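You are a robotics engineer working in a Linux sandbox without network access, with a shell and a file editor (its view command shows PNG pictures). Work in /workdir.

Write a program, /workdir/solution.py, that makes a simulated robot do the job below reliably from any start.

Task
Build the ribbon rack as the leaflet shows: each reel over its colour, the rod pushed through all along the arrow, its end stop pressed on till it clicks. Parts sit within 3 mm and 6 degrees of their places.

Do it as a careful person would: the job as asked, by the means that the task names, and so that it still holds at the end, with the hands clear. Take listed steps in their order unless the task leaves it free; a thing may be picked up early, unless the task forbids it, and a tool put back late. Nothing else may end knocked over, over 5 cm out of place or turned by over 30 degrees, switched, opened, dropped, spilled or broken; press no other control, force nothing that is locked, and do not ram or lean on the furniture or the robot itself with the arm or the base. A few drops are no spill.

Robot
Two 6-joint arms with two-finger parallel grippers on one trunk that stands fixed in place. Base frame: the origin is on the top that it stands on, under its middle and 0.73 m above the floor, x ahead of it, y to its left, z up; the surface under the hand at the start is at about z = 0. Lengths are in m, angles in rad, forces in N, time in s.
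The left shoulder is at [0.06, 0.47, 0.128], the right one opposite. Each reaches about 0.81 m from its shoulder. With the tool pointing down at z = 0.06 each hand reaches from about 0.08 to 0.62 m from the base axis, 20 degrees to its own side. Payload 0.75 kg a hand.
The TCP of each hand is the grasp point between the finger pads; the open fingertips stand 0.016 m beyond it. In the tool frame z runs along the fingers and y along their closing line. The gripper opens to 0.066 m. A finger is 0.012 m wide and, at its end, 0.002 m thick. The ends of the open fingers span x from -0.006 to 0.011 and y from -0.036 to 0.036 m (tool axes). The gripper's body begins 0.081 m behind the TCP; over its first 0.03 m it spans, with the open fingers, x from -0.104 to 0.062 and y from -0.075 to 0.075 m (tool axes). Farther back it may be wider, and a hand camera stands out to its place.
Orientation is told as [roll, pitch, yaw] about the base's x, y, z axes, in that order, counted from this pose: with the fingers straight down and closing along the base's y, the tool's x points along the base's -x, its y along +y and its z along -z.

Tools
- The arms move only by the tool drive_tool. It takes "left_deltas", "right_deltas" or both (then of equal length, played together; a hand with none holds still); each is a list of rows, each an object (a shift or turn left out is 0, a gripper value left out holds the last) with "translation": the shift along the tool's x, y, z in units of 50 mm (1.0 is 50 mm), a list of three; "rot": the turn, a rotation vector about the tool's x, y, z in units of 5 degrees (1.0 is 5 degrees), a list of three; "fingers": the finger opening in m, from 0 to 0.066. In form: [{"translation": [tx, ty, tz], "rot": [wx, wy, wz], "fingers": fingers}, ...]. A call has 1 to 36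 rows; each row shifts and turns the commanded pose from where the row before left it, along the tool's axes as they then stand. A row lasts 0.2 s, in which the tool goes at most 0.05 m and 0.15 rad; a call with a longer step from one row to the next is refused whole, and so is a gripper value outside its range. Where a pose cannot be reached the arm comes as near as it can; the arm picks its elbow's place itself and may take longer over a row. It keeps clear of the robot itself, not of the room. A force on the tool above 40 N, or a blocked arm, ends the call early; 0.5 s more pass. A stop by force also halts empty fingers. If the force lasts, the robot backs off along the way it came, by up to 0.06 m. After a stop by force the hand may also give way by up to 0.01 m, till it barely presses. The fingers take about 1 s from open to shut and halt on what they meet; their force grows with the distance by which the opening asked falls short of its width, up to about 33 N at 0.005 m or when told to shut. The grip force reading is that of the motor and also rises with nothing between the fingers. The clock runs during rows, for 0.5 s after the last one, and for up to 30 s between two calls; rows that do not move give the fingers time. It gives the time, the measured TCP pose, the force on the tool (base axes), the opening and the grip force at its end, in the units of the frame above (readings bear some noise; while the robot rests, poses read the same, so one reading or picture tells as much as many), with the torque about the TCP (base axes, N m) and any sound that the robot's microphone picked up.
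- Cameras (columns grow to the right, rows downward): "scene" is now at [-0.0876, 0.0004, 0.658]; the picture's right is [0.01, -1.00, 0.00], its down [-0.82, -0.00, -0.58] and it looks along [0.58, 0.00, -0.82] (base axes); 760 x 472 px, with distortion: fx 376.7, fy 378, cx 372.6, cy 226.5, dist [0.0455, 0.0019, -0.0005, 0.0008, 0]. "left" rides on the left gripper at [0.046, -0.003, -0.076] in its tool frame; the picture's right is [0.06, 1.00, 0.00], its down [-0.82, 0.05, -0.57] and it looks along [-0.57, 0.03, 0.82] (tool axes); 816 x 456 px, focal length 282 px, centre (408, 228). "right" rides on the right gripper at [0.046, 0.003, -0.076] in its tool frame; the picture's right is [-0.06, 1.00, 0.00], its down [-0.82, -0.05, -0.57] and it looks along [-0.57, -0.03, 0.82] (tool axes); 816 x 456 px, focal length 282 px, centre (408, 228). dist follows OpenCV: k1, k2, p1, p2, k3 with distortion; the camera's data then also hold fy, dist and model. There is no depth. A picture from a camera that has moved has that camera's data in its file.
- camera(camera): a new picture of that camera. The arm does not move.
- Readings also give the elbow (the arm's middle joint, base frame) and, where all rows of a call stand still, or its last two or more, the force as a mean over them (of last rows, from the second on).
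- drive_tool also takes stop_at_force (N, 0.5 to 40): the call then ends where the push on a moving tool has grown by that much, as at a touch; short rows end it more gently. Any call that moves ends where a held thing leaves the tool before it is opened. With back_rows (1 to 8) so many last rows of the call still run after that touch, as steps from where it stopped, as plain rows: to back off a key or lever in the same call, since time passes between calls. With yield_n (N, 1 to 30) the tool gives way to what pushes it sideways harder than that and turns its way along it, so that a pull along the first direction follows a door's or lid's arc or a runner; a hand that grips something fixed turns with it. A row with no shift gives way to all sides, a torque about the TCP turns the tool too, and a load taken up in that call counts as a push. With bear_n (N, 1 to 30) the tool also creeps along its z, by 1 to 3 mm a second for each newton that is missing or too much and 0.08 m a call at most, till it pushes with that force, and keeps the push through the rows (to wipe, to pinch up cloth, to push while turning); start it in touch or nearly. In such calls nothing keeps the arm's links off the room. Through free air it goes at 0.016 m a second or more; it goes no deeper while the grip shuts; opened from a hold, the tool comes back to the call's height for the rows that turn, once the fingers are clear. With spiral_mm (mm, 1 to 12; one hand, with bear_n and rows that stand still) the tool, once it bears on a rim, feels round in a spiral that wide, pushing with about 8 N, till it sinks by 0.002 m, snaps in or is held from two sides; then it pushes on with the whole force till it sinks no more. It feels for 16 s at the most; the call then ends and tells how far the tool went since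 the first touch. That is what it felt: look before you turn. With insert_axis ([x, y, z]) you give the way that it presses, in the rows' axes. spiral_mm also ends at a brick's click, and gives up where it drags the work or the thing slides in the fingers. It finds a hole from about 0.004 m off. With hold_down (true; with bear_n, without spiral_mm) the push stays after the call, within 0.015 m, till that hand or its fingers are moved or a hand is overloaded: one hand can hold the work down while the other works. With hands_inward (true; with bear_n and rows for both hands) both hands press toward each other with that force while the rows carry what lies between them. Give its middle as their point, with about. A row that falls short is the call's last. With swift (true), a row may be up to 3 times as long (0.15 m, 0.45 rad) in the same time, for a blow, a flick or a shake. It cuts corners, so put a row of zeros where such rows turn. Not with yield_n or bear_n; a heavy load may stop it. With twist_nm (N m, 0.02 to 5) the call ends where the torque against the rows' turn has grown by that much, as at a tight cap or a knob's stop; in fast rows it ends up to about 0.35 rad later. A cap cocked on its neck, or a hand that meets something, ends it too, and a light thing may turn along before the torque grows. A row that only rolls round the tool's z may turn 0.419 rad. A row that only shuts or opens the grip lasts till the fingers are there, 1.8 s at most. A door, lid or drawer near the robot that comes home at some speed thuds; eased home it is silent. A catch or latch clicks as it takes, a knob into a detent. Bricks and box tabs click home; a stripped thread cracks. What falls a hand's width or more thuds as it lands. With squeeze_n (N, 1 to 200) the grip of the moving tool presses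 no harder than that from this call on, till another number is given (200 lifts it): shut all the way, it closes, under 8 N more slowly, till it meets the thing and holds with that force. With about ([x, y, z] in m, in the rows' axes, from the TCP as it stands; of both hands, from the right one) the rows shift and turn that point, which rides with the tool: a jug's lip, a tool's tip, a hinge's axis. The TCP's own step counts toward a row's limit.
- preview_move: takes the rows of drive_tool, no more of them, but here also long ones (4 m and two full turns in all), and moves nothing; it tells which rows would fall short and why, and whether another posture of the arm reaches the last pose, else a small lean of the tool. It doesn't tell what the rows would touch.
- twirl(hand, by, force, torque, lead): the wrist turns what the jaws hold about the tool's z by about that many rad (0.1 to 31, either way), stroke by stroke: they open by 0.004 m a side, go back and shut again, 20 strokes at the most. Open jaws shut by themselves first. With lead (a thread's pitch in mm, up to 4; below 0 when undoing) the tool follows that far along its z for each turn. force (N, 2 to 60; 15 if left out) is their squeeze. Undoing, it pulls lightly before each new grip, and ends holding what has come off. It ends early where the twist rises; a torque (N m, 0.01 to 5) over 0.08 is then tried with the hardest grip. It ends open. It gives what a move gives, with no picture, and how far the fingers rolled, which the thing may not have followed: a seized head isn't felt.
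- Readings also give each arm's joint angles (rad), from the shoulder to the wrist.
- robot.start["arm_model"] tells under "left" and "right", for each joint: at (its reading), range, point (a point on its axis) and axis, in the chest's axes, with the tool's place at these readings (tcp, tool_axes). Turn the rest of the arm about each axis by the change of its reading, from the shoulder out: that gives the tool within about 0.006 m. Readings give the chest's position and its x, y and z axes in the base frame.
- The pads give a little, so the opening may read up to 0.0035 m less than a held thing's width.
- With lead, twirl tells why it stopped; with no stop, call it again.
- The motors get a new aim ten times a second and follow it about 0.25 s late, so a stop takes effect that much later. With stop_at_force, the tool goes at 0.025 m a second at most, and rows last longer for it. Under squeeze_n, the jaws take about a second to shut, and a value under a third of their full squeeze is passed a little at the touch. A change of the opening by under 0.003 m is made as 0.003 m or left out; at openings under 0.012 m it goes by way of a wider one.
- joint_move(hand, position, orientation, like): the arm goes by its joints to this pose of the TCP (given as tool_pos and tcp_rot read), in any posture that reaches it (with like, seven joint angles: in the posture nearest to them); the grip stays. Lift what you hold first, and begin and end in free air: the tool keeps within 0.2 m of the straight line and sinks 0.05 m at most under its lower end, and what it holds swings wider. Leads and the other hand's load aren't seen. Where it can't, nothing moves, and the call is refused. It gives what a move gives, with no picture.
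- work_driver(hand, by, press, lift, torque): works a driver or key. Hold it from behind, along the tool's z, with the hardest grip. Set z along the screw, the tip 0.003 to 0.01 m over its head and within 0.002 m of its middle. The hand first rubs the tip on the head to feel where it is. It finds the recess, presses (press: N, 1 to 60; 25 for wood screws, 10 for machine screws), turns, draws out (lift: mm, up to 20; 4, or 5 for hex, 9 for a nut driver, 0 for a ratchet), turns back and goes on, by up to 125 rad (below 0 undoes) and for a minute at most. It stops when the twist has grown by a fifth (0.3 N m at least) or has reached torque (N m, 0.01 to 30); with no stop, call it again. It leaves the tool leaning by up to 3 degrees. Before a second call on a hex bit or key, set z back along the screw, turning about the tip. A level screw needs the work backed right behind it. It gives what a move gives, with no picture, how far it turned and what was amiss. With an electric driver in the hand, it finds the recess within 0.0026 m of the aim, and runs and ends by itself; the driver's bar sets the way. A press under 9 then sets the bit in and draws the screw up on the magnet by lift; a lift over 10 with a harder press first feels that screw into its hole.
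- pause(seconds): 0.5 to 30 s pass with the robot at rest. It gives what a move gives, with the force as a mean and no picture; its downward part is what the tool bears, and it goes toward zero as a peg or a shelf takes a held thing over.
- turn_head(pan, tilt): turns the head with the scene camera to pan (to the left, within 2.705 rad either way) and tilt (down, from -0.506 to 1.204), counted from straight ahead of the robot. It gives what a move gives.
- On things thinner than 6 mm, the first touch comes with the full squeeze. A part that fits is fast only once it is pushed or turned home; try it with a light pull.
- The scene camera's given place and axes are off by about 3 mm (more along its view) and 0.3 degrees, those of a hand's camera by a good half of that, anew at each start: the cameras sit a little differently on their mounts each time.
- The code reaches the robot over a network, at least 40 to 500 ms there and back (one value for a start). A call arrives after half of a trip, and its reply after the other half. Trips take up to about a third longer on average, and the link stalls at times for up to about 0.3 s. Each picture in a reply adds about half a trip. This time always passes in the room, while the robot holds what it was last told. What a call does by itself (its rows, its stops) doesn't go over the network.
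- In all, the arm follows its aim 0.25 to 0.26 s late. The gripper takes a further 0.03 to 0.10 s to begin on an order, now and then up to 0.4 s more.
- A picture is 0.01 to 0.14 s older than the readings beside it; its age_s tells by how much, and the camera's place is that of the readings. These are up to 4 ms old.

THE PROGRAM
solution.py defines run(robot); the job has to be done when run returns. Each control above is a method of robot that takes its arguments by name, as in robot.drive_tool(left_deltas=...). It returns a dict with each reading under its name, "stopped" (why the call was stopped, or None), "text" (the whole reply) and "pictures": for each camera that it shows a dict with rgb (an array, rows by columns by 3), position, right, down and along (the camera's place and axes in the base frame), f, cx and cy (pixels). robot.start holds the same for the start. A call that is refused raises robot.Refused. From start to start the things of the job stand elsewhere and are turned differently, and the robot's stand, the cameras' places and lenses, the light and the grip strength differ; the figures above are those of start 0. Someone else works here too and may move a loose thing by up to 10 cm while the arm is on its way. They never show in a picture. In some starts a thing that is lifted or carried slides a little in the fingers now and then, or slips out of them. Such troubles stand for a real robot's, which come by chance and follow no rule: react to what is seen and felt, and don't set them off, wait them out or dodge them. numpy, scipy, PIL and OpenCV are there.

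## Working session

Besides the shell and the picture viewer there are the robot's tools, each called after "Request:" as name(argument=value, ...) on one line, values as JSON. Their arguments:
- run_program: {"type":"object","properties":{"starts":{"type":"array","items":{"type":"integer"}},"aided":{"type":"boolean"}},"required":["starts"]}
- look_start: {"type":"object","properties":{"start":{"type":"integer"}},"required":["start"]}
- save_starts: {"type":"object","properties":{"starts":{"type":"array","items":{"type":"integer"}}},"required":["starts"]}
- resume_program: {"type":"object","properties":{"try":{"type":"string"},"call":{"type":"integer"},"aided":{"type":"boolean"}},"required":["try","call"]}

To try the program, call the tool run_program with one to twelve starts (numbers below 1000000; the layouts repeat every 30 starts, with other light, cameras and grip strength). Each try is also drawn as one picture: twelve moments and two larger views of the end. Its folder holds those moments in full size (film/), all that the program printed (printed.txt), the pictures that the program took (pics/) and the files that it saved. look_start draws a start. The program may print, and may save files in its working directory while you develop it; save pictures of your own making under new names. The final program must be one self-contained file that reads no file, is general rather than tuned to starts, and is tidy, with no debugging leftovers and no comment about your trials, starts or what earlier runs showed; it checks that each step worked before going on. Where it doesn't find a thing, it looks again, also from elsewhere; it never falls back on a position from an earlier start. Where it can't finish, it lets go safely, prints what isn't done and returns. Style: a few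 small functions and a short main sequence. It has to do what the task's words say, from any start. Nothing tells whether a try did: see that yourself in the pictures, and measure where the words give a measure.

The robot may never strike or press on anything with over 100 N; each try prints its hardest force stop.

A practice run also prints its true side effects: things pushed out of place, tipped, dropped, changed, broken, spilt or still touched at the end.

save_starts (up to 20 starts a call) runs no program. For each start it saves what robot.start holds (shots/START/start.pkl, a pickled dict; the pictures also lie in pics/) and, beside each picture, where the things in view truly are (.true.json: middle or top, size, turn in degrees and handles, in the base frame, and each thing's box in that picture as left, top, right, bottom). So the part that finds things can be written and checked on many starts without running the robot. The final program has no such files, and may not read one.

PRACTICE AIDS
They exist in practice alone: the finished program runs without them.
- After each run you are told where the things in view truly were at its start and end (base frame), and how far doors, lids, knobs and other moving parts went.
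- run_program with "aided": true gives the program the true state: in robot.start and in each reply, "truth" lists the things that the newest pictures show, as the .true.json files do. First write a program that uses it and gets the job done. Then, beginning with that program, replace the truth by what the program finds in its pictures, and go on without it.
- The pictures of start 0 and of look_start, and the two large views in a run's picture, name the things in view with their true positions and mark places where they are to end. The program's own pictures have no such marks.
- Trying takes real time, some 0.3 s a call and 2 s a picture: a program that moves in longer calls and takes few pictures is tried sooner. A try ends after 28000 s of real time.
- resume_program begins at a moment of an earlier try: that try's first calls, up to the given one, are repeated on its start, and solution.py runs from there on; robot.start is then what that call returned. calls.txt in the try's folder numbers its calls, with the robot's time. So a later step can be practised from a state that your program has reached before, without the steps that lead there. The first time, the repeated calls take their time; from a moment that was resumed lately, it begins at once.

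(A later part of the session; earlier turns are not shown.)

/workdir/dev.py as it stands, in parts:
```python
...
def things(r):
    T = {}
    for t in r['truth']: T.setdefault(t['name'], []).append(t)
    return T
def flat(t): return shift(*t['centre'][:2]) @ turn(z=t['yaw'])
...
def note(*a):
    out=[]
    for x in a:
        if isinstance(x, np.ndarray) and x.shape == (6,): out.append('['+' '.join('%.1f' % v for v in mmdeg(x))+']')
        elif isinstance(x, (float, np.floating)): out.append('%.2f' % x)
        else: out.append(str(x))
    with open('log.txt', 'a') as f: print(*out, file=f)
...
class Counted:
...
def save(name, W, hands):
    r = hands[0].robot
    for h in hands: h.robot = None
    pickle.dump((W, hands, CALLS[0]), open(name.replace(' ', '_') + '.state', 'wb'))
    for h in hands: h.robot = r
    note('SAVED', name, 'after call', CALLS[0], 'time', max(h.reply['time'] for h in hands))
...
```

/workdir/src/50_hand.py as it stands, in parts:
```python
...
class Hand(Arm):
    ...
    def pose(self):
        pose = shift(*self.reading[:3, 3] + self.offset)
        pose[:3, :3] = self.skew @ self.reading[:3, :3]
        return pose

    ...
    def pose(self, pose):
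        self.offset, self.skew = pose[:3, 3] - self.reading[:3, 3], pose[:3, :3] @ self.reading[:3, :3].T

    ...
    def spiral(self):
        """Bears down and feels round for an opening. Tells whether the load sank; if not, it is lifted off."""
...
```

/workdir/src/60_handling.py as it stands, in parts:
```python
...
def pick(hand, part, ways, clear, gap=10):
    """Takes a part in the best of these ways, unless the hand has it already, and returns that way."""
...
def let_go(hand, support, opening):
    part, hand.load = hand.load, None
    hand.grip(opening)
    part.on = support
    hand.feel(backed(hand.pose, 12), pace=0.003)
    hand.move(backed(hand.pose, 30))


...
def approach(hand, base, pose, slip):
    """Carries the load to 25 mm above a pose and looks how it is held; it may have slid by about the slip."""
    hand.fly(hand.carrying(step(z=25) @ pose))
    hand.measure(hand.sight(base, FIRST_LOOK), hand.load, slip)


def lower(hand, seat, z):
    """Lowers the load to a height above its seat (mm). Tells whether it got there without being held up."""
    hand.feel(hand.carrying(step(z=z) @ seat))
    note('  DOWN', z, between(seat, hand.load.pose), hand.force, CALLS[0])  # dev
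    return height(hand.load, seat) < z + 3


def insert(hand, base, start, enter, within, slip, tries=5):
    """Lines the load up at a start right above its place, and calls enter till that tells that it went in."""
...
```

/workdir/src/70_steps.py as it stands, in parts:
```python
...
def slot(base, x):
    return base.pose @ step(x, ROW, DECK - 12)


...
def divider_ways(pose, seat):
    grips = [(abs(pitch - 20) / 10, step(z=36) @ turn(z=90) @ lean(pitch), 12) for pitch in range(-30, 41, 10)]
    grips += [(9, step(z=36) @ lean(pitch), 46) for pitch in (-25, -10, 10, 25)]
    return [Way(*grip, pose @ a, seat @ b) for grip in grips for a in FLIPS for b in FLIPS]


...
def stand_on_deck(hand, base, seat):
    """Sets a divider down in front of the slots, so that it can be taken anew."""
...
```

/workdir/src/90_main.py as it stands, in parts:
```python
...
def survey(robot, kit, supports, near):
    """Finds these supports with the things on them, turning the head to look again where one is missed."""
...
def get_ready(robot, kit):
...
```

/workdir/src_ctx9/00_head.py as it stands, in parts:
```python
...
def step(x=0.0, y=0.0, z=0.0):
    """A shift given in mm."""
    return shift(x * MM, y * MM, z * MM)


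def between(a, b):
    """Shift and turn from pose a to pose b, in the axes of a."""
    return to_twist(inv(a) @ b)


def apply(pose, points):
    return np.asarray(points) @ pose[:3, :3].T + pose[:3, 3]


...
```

```bash
cd /workdir && ls runs | tail -40 | tr '\n' ' '; for r in runs/046_* runs/047_* runs/048_* runs/054_*; do echo "== $r"; grep -c "INSERT ok" $r/log.txt; grep -E "TROUBLE|INSERT failed" $r/log.txt | sort | uniq -c | sort -rn | head -8; done 2>/dev/null; cat tq.py | head -40
```

```text
045_start65 045_start66 045_start69 045_start72 045_start74 045_start75 045_start81 046_start64 046_start65 046_start66 046_start69 046_start72 046_start74 046_start75 046_start81 047_start64 047_start66 048_start64 048_start66 048_start69 048_start74 048_start81 049_start64 049_start66 049_start69 049_start74 050_start66 051_start64 051_start66 051_start74 052_start64 052_start66 052_start74 053_start64 053_start66 053_start74 054_start64 054_start66 054_start72 054_start74 == runs/046_start64
0
      1 TROUBLE divider 4 the divider does not go in
== runs/046_start65
0
      1 TROUBLE divider 4 the divider does not go in
== runs/046_start66
0
      4 TROUBLE divider 1 the divider does not go in
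== runs/046_start69
0
      1 TROUBLE divider 2 the divider does not go in
== runs/046_start72
0
      3 TROUBLE pushing the rod home the rod was not gripped
      1 TROUBLE pushing the rod home the rod is not where it was
      1 TROUBLE divider 5 the divider does not go in
== runs/046_start74
0
      1 TROUBLE divider 1 the divider does not go in
== runs/046_start75
0
      1 TROUBLE guide bar the right arm was stopped: stopped in row 11 (right hand): the held thing left the tool; the commanded pose is now the measured one
      1 TROUBLE end stop the end stop was not gripped
== runs/046_start81
0
      2 TROUBLE guide bar the right arm was stopped: stopped in row 16 (right hand): the arm was blocked (upper arm on something outside); the commanded pose is now the measured one
      1 TROUBLE guide bar the right arm was stopped: stopped in row 18 (right hand): the arm was blocked (upper arm on something outside); the commanded pose is now the measured one
      1 TROUBLE guide bar the right arm was stopped: stopped in row 17 (right hand): the arm was blocked (upper arm on something outside); the commanded pose is now the measured one
== runs/047_start64
0
== runs/047_start66
0
== runs/048_start64
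0
      2 TROUBLE guide bar the right arm finds no way to reach the guide bar and its place
      1 TROUBLE guide bar the right arm was stopped: stopped in row 15 (right hand): the held thing left the tool; the commanded pose is now the measured one
      1 TROUBLE guide bar the guide bar was not gripped
      1 TROUBLE divider 2 the divider does not go in
== runs/048_start66
0
      1 TROUBLE scale the scale does not sit right
      1 TROUBLE divider 3 the divider does not go in
      1 TROUBLE divider 1 the divider does not go in
== runs/048_start69
0
      1 TROUBLE scale the left arm was stopped: stopped in row 4 (left hand): the held thing left the tool; the commanded pose is now the measured one
      1 TROUBLE divider 2 the divider does not go in
== runs/048_start74
0
      3 TROUBLE scale b the scale does not sit right
      1 TROUBLE scale the right arm cannot reach [0.135 0.011 0.068]
      1 TROUBLE scale b the scale does not go into the groove
== runs/048_start81
0
      1 TROUBLE divider 1 the divider does not go in
== runs/054_start64
22
      7  INSERT failed divider 0
      3  INSERT failed divider 1
      2 TROUBLE scale the right arm was stopped: stopped in row 1 (right hand): the arm was blocked (hand on something outside); the commanded pose is now the measured one
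      2  INSERT failed divider 3
      2  INSERT failed divider 2
      1 TROUBLE scale the right arm was stopped: stopped in row 4 (right hand): the held thing left the tool; the commanded pose is now the measured one
      1 TROUBLE scale the right arm was stopped: stopped in row 12 (right hand): the force on the tool passed its limit at 46 N (the readings are from after the stop); the commanded pose is now the measured one
      1 TROUBLE scale the right arm was stopped: stopped in row 12 (right hand): the force on the tool passed its limit at 40 N (the readings are from after the stop); the commanded pose is now the measured one
== runs/054_start66
13
     11  INSERT failed divider 0
      8  INSERT failed divider 2
      8  INSERT failed divider 1
      7  INSERT failed divider 4
      7  INSERT failed divider 3
      4  INSERT failed yellow reel 0
      3 TROUBLE yellow reel the yellow reel does not go in
      3  INSERT failed yellow reel 4
== runs/054_start72
17
      6  INSERT failed divider 0
      4 TROUBLE pushing the rod home the rod is not where it was
      1 TROUBLE pushing the rod home the left arm finds no way to reach the rod and its place
== runs/054_start74
19
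      2  INSERT failed divider 1
      2  INSERT failed divider 0
      1 TROUBLE divider 6 the divider does not go in
      1  INSERT failed scale 1
      1  INSERT failed scale 0
      1  INSERT failed guide bar 1
      1  INSERT failed guide bar 0
      1  INSERT failed divider 4
"""tq.py run : key log lines with the truth of the held part at that call"""
import json, sys, re, numpy as np
run=sys.argv[1]; TR={}; base=None
for l in open(f'/workdir/runs/{run}/truths.jsonl'):
    c,cam,t,T=json.loads(l); b=[x for x in T if x['name']=='rack base']
    if b: base=b[0]
    TR[c]=(base,T)
def tru(c,name):
    base,T=TR.get(c,(None,[])); 
    if not base: return ''
    a=np.radians(base['yaw']); out=[]
    for x in T:
        if name in x['name']:
            d=np.array(x['centre'])-base['centre']; out.append((np.hypot(*d[:2])-(x['centre'][2]>.0425)*x['centre'][2]*10,'   T(%.0f %.0f %.0f) yaw %.0f tilt %s'%(1000*(d[0]*np.cos(a)+d[1]*np.sin(a)),1000*(-d[0]*np.sin(a)+d[1]*np.cos(a)),x['centre'][2]*1000,(x['yaw']-base['yaw']+90)%180-90,x.get('tilt'))))
    return min(out)[1] if out else ''
name=''
for l in open(f'/workdir/runs/{run}/log.txt'):
    l=l.rstrip()
    if l.startswith('SAVED'):
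        w=l.split()[1]; name={'threading':'rod','pushing':'rod','end':'stop'}.get(w,w)
        if len(sys.argv)>2 and name in sys.argv[2:]: print(l)
    if len(sys.argv)>2 and name not in sys.argv[2:]: continue
    if re.search('START|DOWN|THEN|SPIRAL|TRIAL|TROUBLE|SEATED|WAY|STOPPED|ENTRY|PUSH',l):
        m=re.search(r' (\d+)$',l)
        print(l[:200], tru(int(m.group(1)),name) if m else '')
```

```bash
cd /workdir && diff src_ctx7/70_steps.py src/70_steps.py; diff src_ctx7/60_handling.py src/60_handling.py | head -120
```

```text
16c16
<     return [Way(*grip, pose @ a, seat @ b, (-5, 5)) for grip in grips for a in FLIPS for b in FLIPS]
---
>     return [Way(*grip, pose @ a, seat @ b) for grip in grips for a in FLIPS for b in FLIPS]
26c26
< def stand_on_deck(hand, base, part):
---
> def stand_on_deck(hand, base, seat):
28,31c28,29
<     x, _, _ = (inv(base.pose) @ hand.way.put_as)[:3, 3] / MM
<     spots = [shift(*apply(base.pose, np.array([at, -33, DECK]) * MM) - hand.way.put_as[:3, 3]) @ hand.way.put_as
<              for at in sorted(CRADLES.values(), key=lambda at: abs(at - x))]
<     spot = max(spots, key=lambda spot: min(hand.margin(hand.carrying(spot)), 8))
---
>     part, spots = hand.load, [on_deck(base, seat, x, -33) for x in CRADLES.values()]
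>     spot = max(spots, key=lambda spot: min(hand.margin(hand.carrying(spot)), 8) - norm(spot - seat))
33c31
<     hand.sink(hand.carrying(spot))
---
>     hand.sink(hand.carrying(step(z=-2) @ spot))
38a37,38
>     def enter():
>         return lower(hand, seat, 7) and set_down(hand, base, seat, 0.5, slip, 4.5)
40,43c40,43
<     path = [tilted(way.put_as, (6, 23, 0), offset, np.multiply(way.tilt, k)) for *offset, k in
<             ((-1, -3, 21, 1), (-1, -3, 9, 1), (1.5, 2, 7, 1), (1, 1.5, 4, 0.4), (0, 0, 1, 0))]
<     if not insert(hand, base, path, (0.8, 1.5, 3.5, 1, 1, 0.8), (1, 0.5, 0.2, 1, 0.5, 0.5), 4.5, tries=2):
<         stand_on_deck(hand, base, part)
---
>     seat, slip = way.put_as, (1, 0.5, 3, 1, 0.5, 0.5)
>     approach(hand, base, step(z=22) @ seat, slip)
>     if not insert(hand, base, step(z=22) @ seat, enter, (0.6, 0.7, 2.5, 1, 1, 0.5), slip):
>         stand_on_deck(hand, base, seat)
46c46
<     check_seated(hand, part, way.put_as, (1, 0.3, 2, 1, 1, 1))
---
>     check_seated(hand, part, seat, (1, 0.3, 2, 1, 1, 1))
50,52c50,54
<     way = pick(hand, part, reel_ways(part.pose, seat), 15)
<     path = [way.put_as @ step(z=z) for z in (52, 3.5)]
<     if not insert(hand, base, path, (0.7, 2, 3, 9, 1, 1), (1, 0.5, 0.5, 0.01, 0.5, 0.5), 13):
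---
>     def enter():
>         return set_down(hand, base, seat, 3.5, slip, 16)
>     seat, slip = pick(hand, part, reel_ways(part.pose, seat), 15).put_as, (1, 0.5, 2.5, 0.01, 0.5, 0.5)
>     approach(hand, base, step(z=52) @ seat, slip)
>     if not insert(hand, base, step(z=52) @ seat, enter, (0.7, 2, 3, 9, 1, 1), slip):
55c57
<     check_seated(hand, part, way.put_as, (1, 0.3, 2, 0.01, 1, 1))
---
>     check_seated(hand, part, seat, (1, 0.3, 2, 0.01, 1, 1))
15c15
< Way = namedtuple('Way', 'cost grip width taken_as put_as tilt', defaults=[(0, 0)])
---
> Way = namedtuple('Way', 'cost grip width taken_as put_as')
20,21c20
<     poses = [way.taken_as, way.put_as] + [way.put_as @ turn(*way.tilt)] * any(way.tilt)
<     return min(hand.margin(shift(z=z) @ pose @ way.grip) for pose in poses for z in (0, 0.095)) - way.cost
---
>     return min(hand.margin(shift(z=z) @ pose @ way.grip) for pose in (way.taken_as, way.put_as) for z in (0, 0.095)) - way.cost
66c65
<     hand.settle(backed(goal, clear), goal, (2, 1.5, 3, 1, 1, 1), tries=4)
---
>     hand.settle(backed(goal, clear), goal, (2, 1.5, 3, 1, 1, 1), tries=range(4))
70a70
>         note('  opening', hand.opening * 1000)  # dev
72c72,73
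<     hand.load, hand.way, part.on, part.loose, part.missing = part, way, None, False, False
---
>     hand.load, hand.way, hand.source = part, way._replace(taken_as=part.pose), part.on
>     part.on, part.loose, part.missing = None, False, False
77c78
< def pick(hand, part, ways, clear, **options):
---
> def pick(hand, part, ways, clear, gap=10):
80c81
<         grasp(hand, part, best_way(hand, part, ways), clear, **options)
---
>         grasp(hand, part, best_way(hand, part, ways), clear, gap=gap)
97,98c98,100
<         if hand.load:
<             hand.load.missing, hand.load = True, None
---
>         part, hand.load = hand.load, None
>         if part:
>             part.pose, part.on, part.loose, part.missing = hand.way.taken_as, hand.source, True, True
104,106c106,108
< def tilted(seat, corner, offset, tilt):
<     """A pose off the seat by a shift (mm), and turned about a corner of the part."""
<     return seat @ step(*np.add(corner, offset)) @ turn(*tilt) @ inv(step(*corner))
---
> def on_deck(base, pose, x, y):
>     """This upright pose, shifted to stand at a place (mm) on the deck."""
>     return shift(*apply(base.pose, np.array([x, y, DECK]) * MM) - pose[:3, 3]) @ pose
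109,110c111,129
< def insert(hand, base, path, within, slip, short, tries=3):
<     """Leads the load along a path into its seat. Tells whether it got to within so much (mm) of the path's end."""
---
> def height(part, seat):
>     return (part.pose[2, 3] - seat[2, 3]) / MM
> 
> 
> def approach(hand, base, pose, slip):
>     """Carries the load to 25 mm above a pose and looks how it is held; it may have slid by about the slip."""
>     hand.fly(hand.carrying(step(z=25) @ pose))
>     hand.measure(hand.sight(base, FIRST_LOOK), hand.load, slip)
> 
> 
> def lower(hand, seat, z):
>     """Lowers the load to a height above its seat (mm). Tells whether it got there without being held up."""
>     hand.feel(hand.carrying(step(z=z) @ seat))
>     note('  DOWN', z, between(seat, hand.load.pose), hand.force, CALLS[0])  # dev
>     return height(hand.load, seat) < z + 3
> 
> 
> def insert(hand, base, start, enter, within, slip, tries=5):
>     """Lines the load up at a start right above its place, and calls enter till that tells that it went in."""
112,113d130
<     hand.fly(hand.carrying(step(z=25) @ path[0]))
<     hand.measure(hand.sight(base, FIRST_LOOK), part, slip)
115,122c132
<         hand.move(hand.carrying(step(z=4) @ path[0]), pace=0.008)
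<         view = hand.sight(base)
<         hand.measure(view, part, np.multiply(slip, 1 + attempt))
<         shot(hand, view, 'above')  # dev
<         hand.settle(hand.carrying(path[0]), hand.carrying(path[1]), within, hand.hold)
<         lower = hand.sink(hand.carrying(path[1]))
<         if path[2:]:
<             hand.feel(*[lower @ hand.carrying(pose) for pose in path[2:]])
---
>         hand.move(hand.carrying(step(z=4) @ start), pace=0.008)
125,127c135,139
<         shot(hand, view, 'in')  # dev
<         note(' INSERT', part.name, attempt, between(path[-1], part.pose), hand.force)  # dev
<         if part.pose[2, 3] < path[-1][2, 3] + short * MM:
---
>         shot(hand, view, 'above')  # dev
>         hand.settle(hand.carrying(start), hand.carrying(step(z=-10) @ start), within, hand.hold)
>         note(' START', part.name, attempt, between(start, part.pose), CALLS[0])  # dev
>         if enter():
>             note(' INSERT ok', part.name, attempt)  # dev
129c141,142
<         hand.feel(step(z=15) @ hand.pose, pace=0.004)
---
>         note(' INSERT failed', part.name, attempt)  # dev
>         hand.feel(step(z=max(-height(part, start), 2)) @ hand.pose, pace=0.004)
133c146,156
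< def check_seated(hand, part, seat, slack):
---
> def set_down(hand, base, seat, z, slip, short):
>     """Lowers the load the last of the way, and looks whether it has got to less than so much (mm) above its seat."""
>     lower(hand, seat, z)
>     view = hand.sight(base)
>     hand.measure(view, hand.load, slip)
>     shot(hand, view, 'in')  # dev
>     note('  THEN', between(seat, hand.load.pose), CALLS[0])  # dev
>     return height(hand.load, seat) < short
> 
> 
> def check_seated(hand, part, seat, slack, look=NEXT_LOOK):
135,137c158,161
<     view = hand.sight(part.on)
<     seen, miss = hand.measure(view, part, slack), between(seat, part.pose)
<     note(' SEATED', part.name, seen, miss)  # dev
---
>     view = hand.sight(part.on, look)
>     seen = hand.measure(view, part, slack)
>     misses = apply(part.pose - seat, part.shape.corners)
>     note(' SEATED', part.name, seen, between(seat, part.pose), CALLS[0])  # dev
139c163
<     if not seen or norm(miss[:3]) > 3 * MM or norm(miss[3:]) > 5:
```

```bash
cd /workdir && grep -l spiral runs/*/calls.txt | while read f; do echo "$f $(grep -c spiral $f)"; done; ls src_old src_v3 src_ctx5; grep -n -i spiral -r src_old src_v3 src_ctx5 src_ctx7 src_ctx8 | head
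```

```text
src_ctx5:
00_head.py
10_shapes.py
20_models.py
30_vision.py
35_find.py
36_kit.py
40_arm.py
50_hand.py
60_handling.py
70_steps.py
75_rod.py
78_bar.py
90_main.py

src_old:
00_head.py
10_shapes.py
20_models.py
30_vision.py
40_arm.py
50_hand.py

src_v3:
00_head.py
10_shapes.py
20_models.py
30_vision.py
40_arm.py
50_hand.py
60_handling.py
70_steps.py
75_rod.py
```

```bash
cd /workdir && python3 tq.py 054_start64 divider | cut -c1-190 | head -120
```

```text
SAVED divider 1 after call 5 time 3.80
 WAY left 16.00 0.00 0.00 12 [-85.0, 18.0, 112.0, 26.0, 44.0, -79.0] [-60.0, 49.0, 60.0, 21.0, 67.0, -82.0] 
 START divider 0 [0.1 0.3 -0.0 -0.1 -0.2 -0.1] 37    T(-100 17 63) yaw 0 tilt 1
  DOWN 7 [0.3 -0.0 7.3 0.2 0.2 -0.2] [ 1.1 -1.8  4.1] 38    T(-100 16 49) yaw 0 tilt 1
  DOWN 0.50 [-0.1 0.1 1.9 0.3 0.1 -0.3] [ 0.5 -1.   3.5] 39    T(-100 16 43) yaw 0 tilt 1
  THEN [-0.0 0.9 1.7 0.1 -0.1 -0.1] 40    T(-100 16 43) yaw 0 tilt 1
 TRIAL divider True 
 SEATED divider True [0.1 -0.0 0.1 -0.0 -0.2 -0.1] 44    T(-100 17 41) yaw 0 tilt 0
 WAY right 14.78 1.00 0.00 12 [65.0, 55.0, 51.0, -27.0, 56.0, 61.0] [46.0, 32.0, 93.0, -28.0, 33.0, 52.0] 
 START divider 0 [-0.4 1.0 -0.5 -0.1 0.1 -0.2] 76    T(100 17 62) yaw -1 tilt 1
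  DOWN 7 [-0.1 0.8 8.8 -0.1 -0.0 -0.1] [0.6 2.1 4.3] 77    T(101 17 49) yaw -1 tilt 1
  DOWN 0.50 [-0.2 0.8 2.6 0.1 -0.1 -0.2] [0.9 1.7 4.9] 78    T(101 17 43) yaw -1 tilt 1
  THEN [-0.0 0.9 2.0 -0.1 0.0 -0.3] 79    T(101 17 43) yaw -1 tilt 1
 TRIAL divider True 
 SEATED divider True [-0.3 -0.0 -0.2 0.1 0.5 -0.1] 83    T(101 17 41) yaw 0 tilt 0
SAVED divider 2 after call 83 time 165.00
 WAY left 16.00 0.00 0.00 12 [-80.0, 12.0, 120.0, 26.0, 41.0, -76.0] [-60.0, 49.0, 60.0, 21.0, 67.0, -82.0] 
 START divider 0 [0.4 -0.8 -0.5 0.3 -0.1 0.1] 109    T(-99 17 63) yaw 0 tilt 0
  DOWN 7 [0.6 0.1 9.9 0.5 -0.0 -0.1] [ 1.  -0.5  4.9] 110    T(-99 18 51) yaw 0 tilt 0
  DOWN 0.50 [0.5 0.6 1.6 0.5 0.1 -0.1] [ 0.7 -0.6  3.2] 111    T(-100 18 43) yaw 0 tilt 0
  THEN [-0.0 1.0 1.7 0.3 -0.1 0.0] 112    T(-100 18 43) yaw 0 tilt 0
 TRIAL divider True 
 SEATED divider True [0.1 -0.0 -0.2 0.2 -0.3 -0.1] 116    T(-100 18 41) yaw 0 tilt 0
 WAY right 14.00 2.00 0.00 12 [67.0, 53.0, 60.0, -42.0, 49.0, 75.0] [53.0, 34.0, 94.0, -53.0, 29.0, 80.0] 
 START divider 0 [-0.1 0.6 0.5 0.1 0.1 0.0] 140    T(60 18 62) yaw -1 tilt 0
  DOWN 7 [0.8 1.8 13.1 0.5 -0.3 -0.2] [-6.1 -3.9 12.4] 141    T(62 19 52) yaw -1 tilt 0
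 TRIAL divider False 
 START divider 1 [-0.2 0.6 0.2 0.3 0.1 -0.3] 148    T(60 18 61) yaw -1 tilt 0
  DOWN 7 [-0.1 0.3 8.0 -0.2 -0.1 0.1] [0.9 1.2 4. ] 149    T(60 18 47) yaw -1 tilt 0
  DOWN 0.50 [0.1 0.2 1.3 -0.1 -0.1 0.1] [-0.4  3.   4.3] 150    T(60 18 41) yaw -1 tilt 0
  THEN [0.1 0.4 0.1 -0.1 -0.2 -0.1] 151    T(60 18 41) yaw -1 tilt 0
 TRIAL divider True 
 SEATED divider True [0.3 -0.0 -1.2 0.1 0.3 0.0] 155    T(60 18 41) yaw 0 tilt 0
SAVED divider 3 after call 155 time 287.90
 WAY left 16.00 0.00 0.00 12 [-75.0, 6.0, 127.0, 26.0, 38.0, -71.0] [-60.0, 49.0, 60.0, 21.0, 67.0, -82.0] 
 START divider 0 [-0.7 0.5 -1.2 -0.1 0.1 -0.3] 181    T(-101 19 62) yaw -1 tilt 0
  DOWN 7 [1.0 -0.1 10.4 0.3 0.3 -0.2] [-0.3 -0.4  6.9] 182    T(-99 18 52) yaw -1 tilt 1
 TRIAL divider False 
 START divider 1 [0.2 -0.6 -1.7 0.0 -0.0 -0.1] 189    T(-100 17 61) yaw 0 tilt 0
  DOWN 7 [0.9 -0.2 10.9 0.1 0.0 -0.1] [-0.4 -1.7  7.8] 190    T(-99 18 52) yaw -1 tilt 0
 TRIAL divider False 
 START divider 2 [-0.4 -0.2 0.1 -0.1 0.3 0.2] 197    T(-100 18 62) yaw 0 tilt 1
  DOWN 7 [1.1 -0.4 11.3 0.2 -0.0 -0.4] [ 0.4 -0.4  7.4] 198    T(-99 18 52) yaw -1 tilt 0
 TRIAL divider False 
 START divider 3 [0.7 -0.7 0.7 -0.1 0.1 -0.2] 207    T(-99 18 63) yaw -1 tilt 0
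  DOWN 7 [0.8 -0.4 11.2 0.0 0.0 -0.4] [-2.3  2.9  7.8] 208    T(-99 18 51) yaw -1 tilt 0
 TRIAL divider False 
 START divider 4 [-0.4 0.1 -0.4 0.1 -0.0 -0.1] 217    T(-100 19 61) yaw -1 tilt 1
  DOWN 7 [0.4 -0.6 8.5 0.2 -0.0 0.1] [ 0.1 -0.8  4.3] 218    T(-99 18 49) yaw 0 tilt 0
  DOWN 0.50 [0.1 -0.8 1.8 0.2 0.1 0.0] [-0.3  0.7  2.9] 219    T(60 18 41) yaw 0 tilt 0
  THEN [0.0 0.2 0.4 0.1 -0.0 0.2] 220    T(60 18 41) yaw 0 tilt 0
 TRIAL divider True 
 SEATED divider True [-0.3 -0.0 0.1 0.1 0.2 0.5] 224    T(60 18 41) yaw 0 tilt 0
 WAY right 14.00 2.00 0.00 12 [67.0, 53.0, 60.0, -42.0, 49.0, 75.0] [57.0, 38.0, 87.0, -50.0, 34.0, 80.0] 
 START divider 0 [-0.5 -0.6 -0.5 0.1 0.2 0.0] 248    T(20 17 61) yaw 0 tilt 0
  DOWN 7 [0.1 0.5 12.1 0.5 -0.3 -0.0] [-3.1  0.4 10.3] 249    T(21 18 51) yaw 0 tilt 0
 TRIAL divider False 
 START divider 1 [0.4 -0.3 -1.4 -0.1 -0.1 -0.2] 260    T(20 17 59) yaw 0 tilt 0
  DOWN 7 [0.4 -0.8 9.0 -0.2 -0.1 0.1] [1.1 2.1 3.7] 261    T(20 17 48) yaw 0 tilt 0
  DOWN 0.50 [0.2 -0.1 2.1 -0.1 -0.2 -0.1] [-0.7  1.2  4.5] 262    T(21 18 41) yaw 0 tilt 0
  THEN [0.3 -0.2 3.2 -0.3 -0.3 -0.1] 263    T(21 18 41) yaw 0 tilt 0
 TRIAL divider True 
 SEATED divider True [0.1 -0.0 -0.1 0.1 0.2 -0.2] 267    T(21 18 41) yaw 0 tilt 0
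SAVED divider 4 after call 267 time 475.60
 WAY left 16.00 0.00 0.00 12 [-68.0, -0.0, 133.0, 25.0, 35.0, -63.0] [-60.0, 49.0, 60.0, 21.0, 67.0, -82.0] 
 START divider 0 [0.1 0.5 -0.6 -0.1 -0.2 0.0] 291    T(-99 16 66) yaw 0 tilt 1
  DOWN 7 [-1.1 -0.7 8.2 -0.1 0.2 0.2] [ 0.5 -0.3  2.6] 292    T(-101 15 53) yaw 0 tilt 1
  DOWN 0.50 [0.5 0.7 6.9 0.3 -0.0 -0.2] [1.1 0.  9.4] 293    T(-99 16 52) yaw -1 tilt 2
  THEN [0.1 1.4 6.4 0.6 -0.2 -0.1] 294    T(-99 17 52) yaw -1 tilt 3
 TRIAL divider False 
 START divider 1 [0.3 -0.1 -0.4 0.1 -0.1 -0.1] 303    T(-99 16 67) yaw 0 tilt 5
  DOWN 7 [0.8 -0.6 8.4 0.1 -0.1 -0.0] [-0.8  0.3  2.3] 304    T(-99 16 54) yaw 0 tilt 4
  DOWN 0.50 [1.1 -0.3 5.3 0.3 -0.3 -0.2] [0.1 0.2 8.1] 305    T(-99 16 51) yaw 0 tilt 4
  THEN [0.6 0.3 4.9 0.6 -0.2 0.1] 306    T(-99 16 51) yaw 0 tilt 4
 TRIAL divider False 
 START divider 2 [-0.4 0.3 -0.9 0.1 0.2 -0.0] 315    T(-100 16 67) yaw 0 tilt 5
  DOWN 7 [0.7 -0.0 9.0 0.2 0.1 0.0] [ 0.5 -0.5  3.1] 316    T(-99 16 55) yaw 0 tilt 5
  DOWN 0.50 [0.9 -0.2 4.7 0.5 0.0 -0.2] [ 0.3 -4.3  8.6] 317    T(-99 17 51) yaw 0 tilt 6
  THEN [0.6 0.5 3.5 0.6 0.0 0.0] 318    T(-99 17 51) yaw 0 tilt 6
 TRIAL divider True 
 SEATED divider True [0.5 0.0 0.1 -0.0 -0.4 -0.7] 322    T(-100 21 46) yaw -1 tilt 17
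 WAY right 14.00 2.00 0.00 12 [67.0, 53.0, 60.0, -42.0, 49.0, 75.0] [61.0, 42.0, 79.0, -48.0, 38.0, 79.0] 
 START divider 0 [0.1 -0.1 0.8 -0.1 0.2 -0.0] 351    T(-21 21 60) yaw 0 tilt 17
  DOWN 7 [-0.1 0.5 8.8 -0.2 -0.4 0.1] [0.5 2.4 4.1] 352    T(-21 21 46) yaw 0 tilt 17
  DOWN 0.50 [-0.2 2.5 8.2 0.4 -0.1 0.0] [-1.9 -0.9 10.7] 353    T(-21 23 45) yaw 0 tilt 17
  THEN [-0.3 2.5 6.6 0.2 -0.1 -0.2] 354    T(-21 23 45) yaw 0 tilt 17
 TRIAL divider False 
 START divider 1 [0.2 0.2 0.1 0.1 0.2 0.1] 361    T(-20 20 59) yaw 0 tilt 17
  DOWN 7 [-0.1 0.8 9.3 0.2 -0.2 -0.1] [-0.6  1.6  5.4] 362    T(-21 21 46) yaw 0 tilt 17
  DOWN 0.50 [-0.4 2.2 8.8 0.6 -0.2 0.1] [-3.  -2.1 10.3] 363    T(-21 23 46) yaw 0 tilt 17
  THEN [-0.3 2.2 6.6 0.4 -0.3 -0.2] 364    T(-21 23 46) yaw 0 tilt 17
 TRIAL divider False 
 START divider 2 [0.2 -0.2 1.1 -0.0 -0.2 0.1] 371    T(-20 20 60) yaw 0 tilt 18
  DOWN 7 [-0.6 0.9 8.9 0.1 -0.1 0.1] [0.2 2.5 5.1] 372    T(-21 22 46) yaw 0 tilt 18
  DOWN 0.50 [-1.0 2.5 8.5 0.7 -0.0 -0.0] [-3.5 -2.2 10.3] 373    T(-21 23 46) yaw 0 tilt 17
  THEN [-0.4 2.4 6.6 0.5 0.0 -0.1] 374    T(-21 23 46) yaw 0 tilt 17
 TRIAL divider False 
 START divider 3 [0.2 -0.5 0.2 -0.1 0.0 0.1] 381    T(-19 19 59) yaw 0 tilt 18
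  DOWN 7 [-0.1 1.3 9.3 0.3 -0.0 -0.0] [1.3 2.7 4.2] 382    T(-20 21 46) yaw 0 tilt 17
  DOWN 0.50 [-0.7 2.8 9.1 1.0 0.1 0.1] [-0.5 -0.2 10.3] 383    T(-20 22 45) yaw 0 tilt 17
  THEN [-0.3 2.6 6.5 0.7 0.0 -0.0] 384    T(-20 22 45) yaw 0 tilt 17
 TRIAL divider False 
 START divider 4 [0.3 0.2 -0.8 0.3 -0.1 0.1] 393    T(-19 20 58) yaw 0 tilt 18
  DOWN 7 [-0.8 0.2 9.4 0.1 0.0 0.0] [-0.2  1.5  4.7] 394    T(-20 20 46) yaw 0 tilt 18
  DOWN 0.50 [-0.8 2.4 8.9 0.7 0.1 0.1] [-2.3 -2.1 10.5] 395    T(-20 22 46) yaw 0 tilt 17
  THEN [-0.5 2.5 6.5 0.5 0.1 -0.0] 396    T(-20 22 46) yaw 0 tilt 17
 TRIAL divider False 
TROUBLE divider 4 the divider does not go in 
SAVED divider 4 trouble1 after call 403 time 706.60
 WAY right 16.00 0.00 0.00 12 [58.0, 36.0, 79.0, -17.0, 51.0, 52.0] [56.0, 47.0, 64.0, -16.0, 55.0, 48.0] 
 START divider 0 [-0.2 0.6 1.8 0.1 0.1 -0.1] 435    T(-20 18 62) yaw 0 tilt 0
  DOWN 7 [-0.5 1.0 13.1 0.5 0.3 -0.3] [ 0.6  2.2 12.2] 436    T(-20 18 51) yaw -1 tilt 0
 TRIAL divider False 
 START divider 1 [-0.0 -0.7 -0.2 -0.1 -0.1 0.3] 449    T(-20 17 60) yaw 0 tilt 0
  DOWN 7 [0.5 0.0 7.2 -0.1 -0.1 0.3] [1.6 2.6 4.2] 450    T(-20 18 46) yaw 0 tilt 0
  DOWN 0.50 [0.3 0.0 2.0 -0.2 -0.1 0.1] [0.  2.7 8.4] 451    T(-20 18 41) yaw 0 tilt 0
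  THEN [-0.1 0.2 0.0 -0.1 -0.0 0.0] 452    T(-20 18 41) yaw 0 tilt 0
 TRIAL divider True 
 SEATED divider True [-0.1 -0.0 0.6 0.2 0.0 -0.1] 456    T(-20 18 41) yaw 0 tilt 0
SAVED divider 5 after call 456 time 813.60
```

```bash
cd /workdir && grep -h SPIRAL runs/05*/log.txt | cut -c1-330 | awk 'NR%3==0' | head -20; cat solution.py; cat tr.py | head -20
```

```text
  SPIRAL 8.5 s [ -0.2  -2.5 -17.7] time: 149.6 | left_tool_pos: [0.2998, 0.4002, 0.2564] | left_tcp_rot: [0.004, 0.01, 0.0] | left_contact_force: [0.1, 0.0, -0.8] | left_mean force: [0.19, -0.05, -0.03] | left_torque: [0.02, -0.02, 0.0] | left_gripper_width: 0.0659 | left_finger_force: 0.0 | left_joint angles: [0.283, -0.349, 0.
  SPIRAL 7.1 s [  1.2  -4.9 -10.8] time: 237.8 | left_tool_pos: [0.2998, 0.4002, 0.2564] | left_tcp_rot: [0.004, 0.01, -0.002] | left_contact_force: [-0.4, 0.3, 0.1] | left_mean force: [0.01, 0.03, 0.04] | left_torque: [-0.04, -0.04, 0.0] | left_gripper_width: 0.0659 | left_finger_force: 0.1 | left_joint angles: [0.283, -0.349, 
  SPIRAL 18.8 s [  4.4  -1.3 -23.7] time: 393.4 | left_tool_pos: [0.2997, 0.4002, 0.2564] | left_tcp_rot: [0.004, 0.01, -0.002] | left_contact_force: [-0.1, 1.3, -0.2] | left_mean force: [0.03, -0.02, 0.06] | left_torque: [0.01, -0.01, 0.01] | left_gripper_width: 0.0659 | left_finger_force: 0.0 | left_joint angles: [0.283, -0.34
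  SPIRAL 18.3 s [ -2.2  -2.3 -17.1] time: 537.2 | left_tool_pos: [0.2997, 0.4002, 0.2564] | left_tcp_rot: [0.004, 0.01, -0.002] | left_contact_force: [0.2, -0.2, -0.6] | left_mean force: [-0.05, 0.01, 0.09] | left_torque: [-0.03, 0.0, 0.02] | left_gripper_width: 0.0659 | left_finger_force: 0.0 | left_joint angles: [0.283, -0.349
  SPIRAL 16.8 s [ 1.2 -1.4 -2.9] right joints allow a turn about the tool's z of: [3.491, -2.443] | the right tool went since the first touch: [0.0014, -0.0012, -0.0027]
  SPIRAL 2.9 s [ -1.   0. -10.] right joints allow a turn about the tool's z of: [3.491, -2.443] | the right tool went since the first touch: [-0.0007, -0.0002, -0.0097] | stopped in row 3 (right hand): it sank and bears again, or is held from two sides; the commanded pose is now the measured one
  SPIRAL 4.9 s [-2.7  3.4 -7.4] left joints allow a turn about the tool's z of: [5.76, -0.175] | the left tool went since the first touch: [-0.0027, 0.0038, -0.0074] | stopped in row 3 (left hand): it sank and bears again, or is held from two sides; the commanded pose is now the measured one
  SPIRAL 7.4 s [-2.2  4.7 -6.8] left joints allow a turn about the tool's z of: [5.411, -0.698] | the left tool went since the first touch: [-0.002, 0.0047, -0.0069] | stopped in row 3 (left hand): it sank and bears again, or is held from two sides; the commanded pose is now the measured one
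  SPIRAL 4.2 s [-1.8 -2.8 -8.6] left joints allow a turn about the tool's z of: [5.411, -0.698] | the left tool went since the first touch: [-0.0016, -0.0026, -0.0082] | stopped in row 3 (left hand): it sank and bears again, or is held from two sides; the commanded pose is now the measured one
  SPIRAL 16.7 s [ 0.   0.4 -1.3] left joints allow a turn about the tool's z of: [2.443, -3.491] | the left tool went since the first touch: [0.0, 0.0005, -0.0014]
  SPIRAL 16.7 s [-0.2 -0.1 -1.5] left joints allow a turn about the tool's z of: [2.443, -3.491] | the left tool went since the first touch: [-0.0002, 0.0, -0.0013]
  SPIRAL 17.0 s [ 0.7  1.  -1.3] right joints allow a turn about the tool's z of: [3.84, -2.094] | the right tool went since the first touch: [0.0004, 0.0009, -0.0016]
  SPIRAL [ -0.4  -4.8 -12.3] stopped in row 3 (right hand): it sank and bears again, or is held from two sides; the commanded pose is now the measured one
  SPIRAL [-1.8 -6.6 -6.2] stopped in row 3 (right hand): it sank and bears again, or is held from two sides; the commanded pose is now the measured one
  SPIRAL [  0.2  -4.1 -11.9] stopped in row 3 (right hand): it sank and bears again, or is held from two sides; the commanded pose is now the measured one
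  SPIRAL [ 2.  -9.  -9.3] stopped in row 3 (right hand): it sank and bears again, or is held from two sides; the commanded pose is now the measured one
  SPIRAL [-0.3  0.3 -3.8] stopped in row 3 (right hand): it sank and bears again, or is held from two sides; the commanded pose is now the measured one
  SPIRAL [ 1.2 -3.9 -5.1] stopped in row 3 (right hand): it sank and bears again, or is held from two sides; the commanded pose is now the measured one
  SPIRAL [ 0.1 -0.4 -2.5] stopped in row 3 (right hand): it sank and bears again, or is held from two sides; the commanded pose is now the measured one
import sys; sys.path.insert(0,'/workdir')
import dev
from dev import *
_insert=dev.insert
def insert(hand, base, start, enter, within, slip, tries=5):
    n=[{'guide bar':3,'scale':3}.get(hand.load.name,1)]
    def again():
        ok=enter(); note(' TRIAL', hand.load.name, bool(ok)); n[0]-=1
        return ok and n[0]<=0
    return _insert(hand, base, start, again, within, slip, tries+n[0]-1)
dev.insert=insert
_run=run
def run(robot):
    _run(robot); robot.camera(camera='scene')
"""tr.py run name lo hi : truth of a part in the rack's frame (mm), printed when it changes"""
import json, sys, numpy as np
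run,name,lo,hi=sys.argv[1],sys.argv[2],int(sys.argv[3]),int(sys.argv[4]); base=None; last=None
for l in open(f'/workdir/runs/{run}/truths.jsonl'):
    c,cam,t,T=json.loads(l)
    b=[x for x in T if x['name']=='rack base']
    if b: base=b[0]
    if lo<=c<=hi:
        a=np.radians(base['yaw']); out=[]
        for x in T:
            if x['name']==name:
                d=np.array(x['centre'])-base['centre']; out.append('(%.0f %.0f %.0f) yaw %.0f tilt %s z %s'%(1000*(d[0]*np.cos(a)+d[1]*np.sin(a)),1000*(-d[0]*np.sin(a)+d[1]*np.cos(a)),x['centre'][2]*1000,(x['yaw']-base['yaw']+180)%360-180,x.get('tilt'),x.get('foot_top_z')))
        s=' | '.join(out)+'  base %s'%base['centre'][:2]
        if s!=last and out: print(c,cam or '',s)
        last=s
```

```bash
cd /workdir && cp -r src src_ctx10 && cat > solution.py <<'EOF'
import sys; sys.path.insert(0,'/workdir')
import dev
from dev import *
def tru(hand, base, part):
    T = things(hand.robot.camera(camera=hand.side)); b = T['rack base'][0]; B = flat(b)
    t = min(T['divider'], key=lambda t: norm(np.array(t['centre'])-part.pose[:3,3]))
    return 'T', (apply(inv(B), t['centre'])*1000).round(1).tolist(), 'yaw', round((t['yaw']-b['yaw']+90)%180-90), 'tilt', t.get('tilt'), 'base', b['centre'][:2]
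def run(robot):
    robot = Counted(robot); kit = Kit(); hands = get_ready(robot, kit)
    survey(robot, kit, [b for b in kit if b.on is b], 1.0); base = kit.base
    save('ready', kit, hands)
    hand = min(hands, key=lambda h: norm(h.shoulder - kit.dividers[0].on.pose[:3,3]))
    part = min(kit.dividers, key=lambda d: abs(d.pose[1,3]))
    x = sorted(SLOTS, key=lambda x: norm(slot(base, x)[:3,3]-hand.shoulder))[1]
    seat0 = slot(base, x); slip = (1, .5, .2, 1, .5, .5)
    rnd = np.random.default_rng(1)
    for trial in range(12):
        width = (12, 46)[trial % 2]
        a = rnd.uniform(0, 6.28); off = step(1.5*np.cos(a), 2.2*np.sin(a))
        try:
            ways = [w for w in divider_ways(part.pose, seat0) if w.width == width]
            seat = pick(hand, part, ways, 45, gap=12).put_as
            approach(hand, base, step(z=22) @ seat, slip)
            def enter():
                note('X trial', trial, width, hand.side, (off[:2,3]*1000).round(1), *tru(hand, base, part))
                if not lower(hand, seat @ off, 8):
                    note('X   rim', *tru(hand, base, part)); t0 = hand.reply['time']
                    ok = hand.spiral()
                    note('X   spiral', ok, hand.reply['time']-t0, between(seat, part.pose), *tru(hand, base, part))
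                    return ok
                note('X   direct'); lower(hand, seat, 1)
                return True
            if insert(hand, base, step(z=22) @ seat @ off, enter, (0.6, 0.7, 2.5, 1, 1, 0.5), slip, 1):
                let_go(hand, base, width + 12); part.pose = seat
                t = tru(hand, base, part); note('X   released', *t)
                if t[1][2] > 43: return
            else:
                stand_on_deck(hand, base, seat)
        except Trouble as e:
            note('X TROUBLE', e); return
EOF
```

```text
(no output)
```

Request:
run_program(starts=[64,66], aided=true)

```text
start 64: the program ran to its end; ended at 480 s after 287 calls; force stops 0; side effects: none; picture: runs/055_start64/film.png
truly, at the start (base frame, m): rack base middle [0.398, -0.056, 0.021], turned -75.0 degrees; divider middle [0.241, 0.324, 0.037], turned -113.0 degrees; divider middle [0.224, 0.284, 0.037], turned -113.0 degrees; divider middle [0.206, 0.244, 0.037], turned -113.0 degrees; divider middle [0.189, 0.203, 0.037], turned -113.0 degrees; divider middle [0.171, 0.163, 0.037], turned -113.0 degrees; divider middle [0.154, 0.122, 0.037], turned -113.0 degrees; red ribbon reel middle [0.438, 0.229, 0.034], turned 1.0 degrees; yellow ribbon reel middle [0.435, 0.394, 0.034], turned 1.0 degrees; green ribbon reel middle [0.438, 0.174, 0.034], turned 1.0 degrees; blue ribbon reel middle [0.437, 0.284, 0.034], turned 1.0 degrees; purple ribbon reel middle [0.436, 0.339, 0.034], turned 1.0 degrees; reel rod middle [0.231, -0.362, 0.025], turned -15.0 degrees; guide bar middle [0.505, -0.412, 0.005], turned -98.0 degrees; brass inch scale middle [0.223, -0.114, 0.019], turned -66.0 degrees; black end stop middle [0.28, -0.373, 0.016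], turned 165.0 degrees
truly, at the end (base frame, m): rack base middle [0.398, -0.056, 0.021], turned -74.0 degrees; divider middle [0.242, 0.326, 0.037], turned -113.0 degrees; divider middle [0.224, 0.286, 0.037], turned -113.0 degrees; divider middle [0.207, 0.246, 0.037], turned -113.0 degrees; divider middle [0.19, 0.205, 0.037], turned -113.0 degrees; divider middle [0.172, 0.165, 0.037], turned -113.0 degrees; divider middle [0.365, -0.058, 0.028], turned -125.0 degrees; red ribbon reel middle [0.438, 0.229, 0.034], turned 1.0 degrees; yellow ribbon reel middle [0.435, 0.394, 0.034], turned 1.0 degrees; green ribbon reel middle [0.438, 0.174, 0.034], turned 1.0 degrees; blue ribbon reel middle [0.437, 0.284, 0.034], turned 1.0 degrees; purple ribbon reel middle [0.436, 0.339, 0.034], turned 1.0 degrees; reel rod middle [0.231, -0.362, 0.025], turned -15.0 degrees; guide bar middle [0.505, -0.412, 0.005], turned -98.0 degrees; brass inch scale middle [0.223, -0.114, 0.019], turned -66.0 degrees; black end stop middle [0.28, -0.373, 0.016], turned 165.0 degrees

start 66: the program ran to its end; ended at 183 s after 104 calls; force stops 0; side effects: none; picture: runs/055_start66/film.png
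truly, at the start (base frame, m): rack base middle [0.344, -0.059, 0.021], turned -97.0 degrees; divider middle [0.212, 0.34, 0.037], turned -120.0 degrees; divider middle [0.19, 0.302, 0.037], turned -120.0 degrees; divider middle [0.168, 0.264, 0.037], turned -120.0 degrees; divider middle [0.146, 0.226, 0.037], turned -120.0 degrees; divider middle [0.124, 0.188, 0.037], turned -120.0 degrees; divider middle [0.102, 0.15, 0.037], turned -120.0 degrees; red ribbon reel middle [0.342, 0.229, 0.034], turned -4.0 degrees; yellow ribbon reel middle [0.353, 0.394, 0.034], turned -4.0 degrees; green ribbon reel middle [0.338, 0.174, 0.034], turned -4.0 degrees; blue ribbon reel middle [0.346, 0.284, 0.034], turned -4.0 degrees; purple ribbon reel middle [0.349, 0.339, 0.034], turned -4.0 degrees; reel rod middle [0.216, -0.407, 0.025], turned 2.0 degrees; guide bar middle [0.522, -0.377, 0.005], turned -160.0 degrees; brass inch scale middle [0.199, -0.089, 0.019], turned -114.0 degrees; black end stop middle [0.267, -0.403, 0.016], turned -178.0 degrees
truly, at the end (base frame, m): rack base middle [0.343, -0.059, 0.021], turned -96.0 degrees; divider middle [0.212, 0.34, 0.037], turned -120.0 degrees; divider middle [0.19, 0.302, 0.037], turned -120.0 degrees; divider middle [0.168, 0.264, 0.037], turned -120.0 degrees; divider middle [0.146, 0.226, 0.037], turned -120.0 degrees; divider middle [0.124, 0.188, 0.037], turned -120.0 degrees; divider middle [0.365, -0.002, 0.046], turned 84.0 degrees; red ribbon reel middle [0.342, 0.229, 0.034], turned -4.0 degrees; yellow ribbon reel middle [0.353, 0.394, 0.034], turned -4.0 degrees; green ribbon reel middle [0.338, 0.174, 0.034], turned -4.0 degrees; blue ribbon reel middle [0.346, 0.284, 0.034], turned -4.0 degrees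; purple ribbon reel middle [0.349, 0.339, 0.034], turned -4.0 degrees; reel rod middle [0.216, -0.407, 0.025], turned 2.0 degrees; guide bar middle [0.522, -0.377, 0.005], turned -160.0 degrees; brass inch scale middle [0.199, -0.089, 0.019], turned -114.0 degrees; black end stop middle [0.267, -0.403, 0.016], turned -178.0 degrees
```

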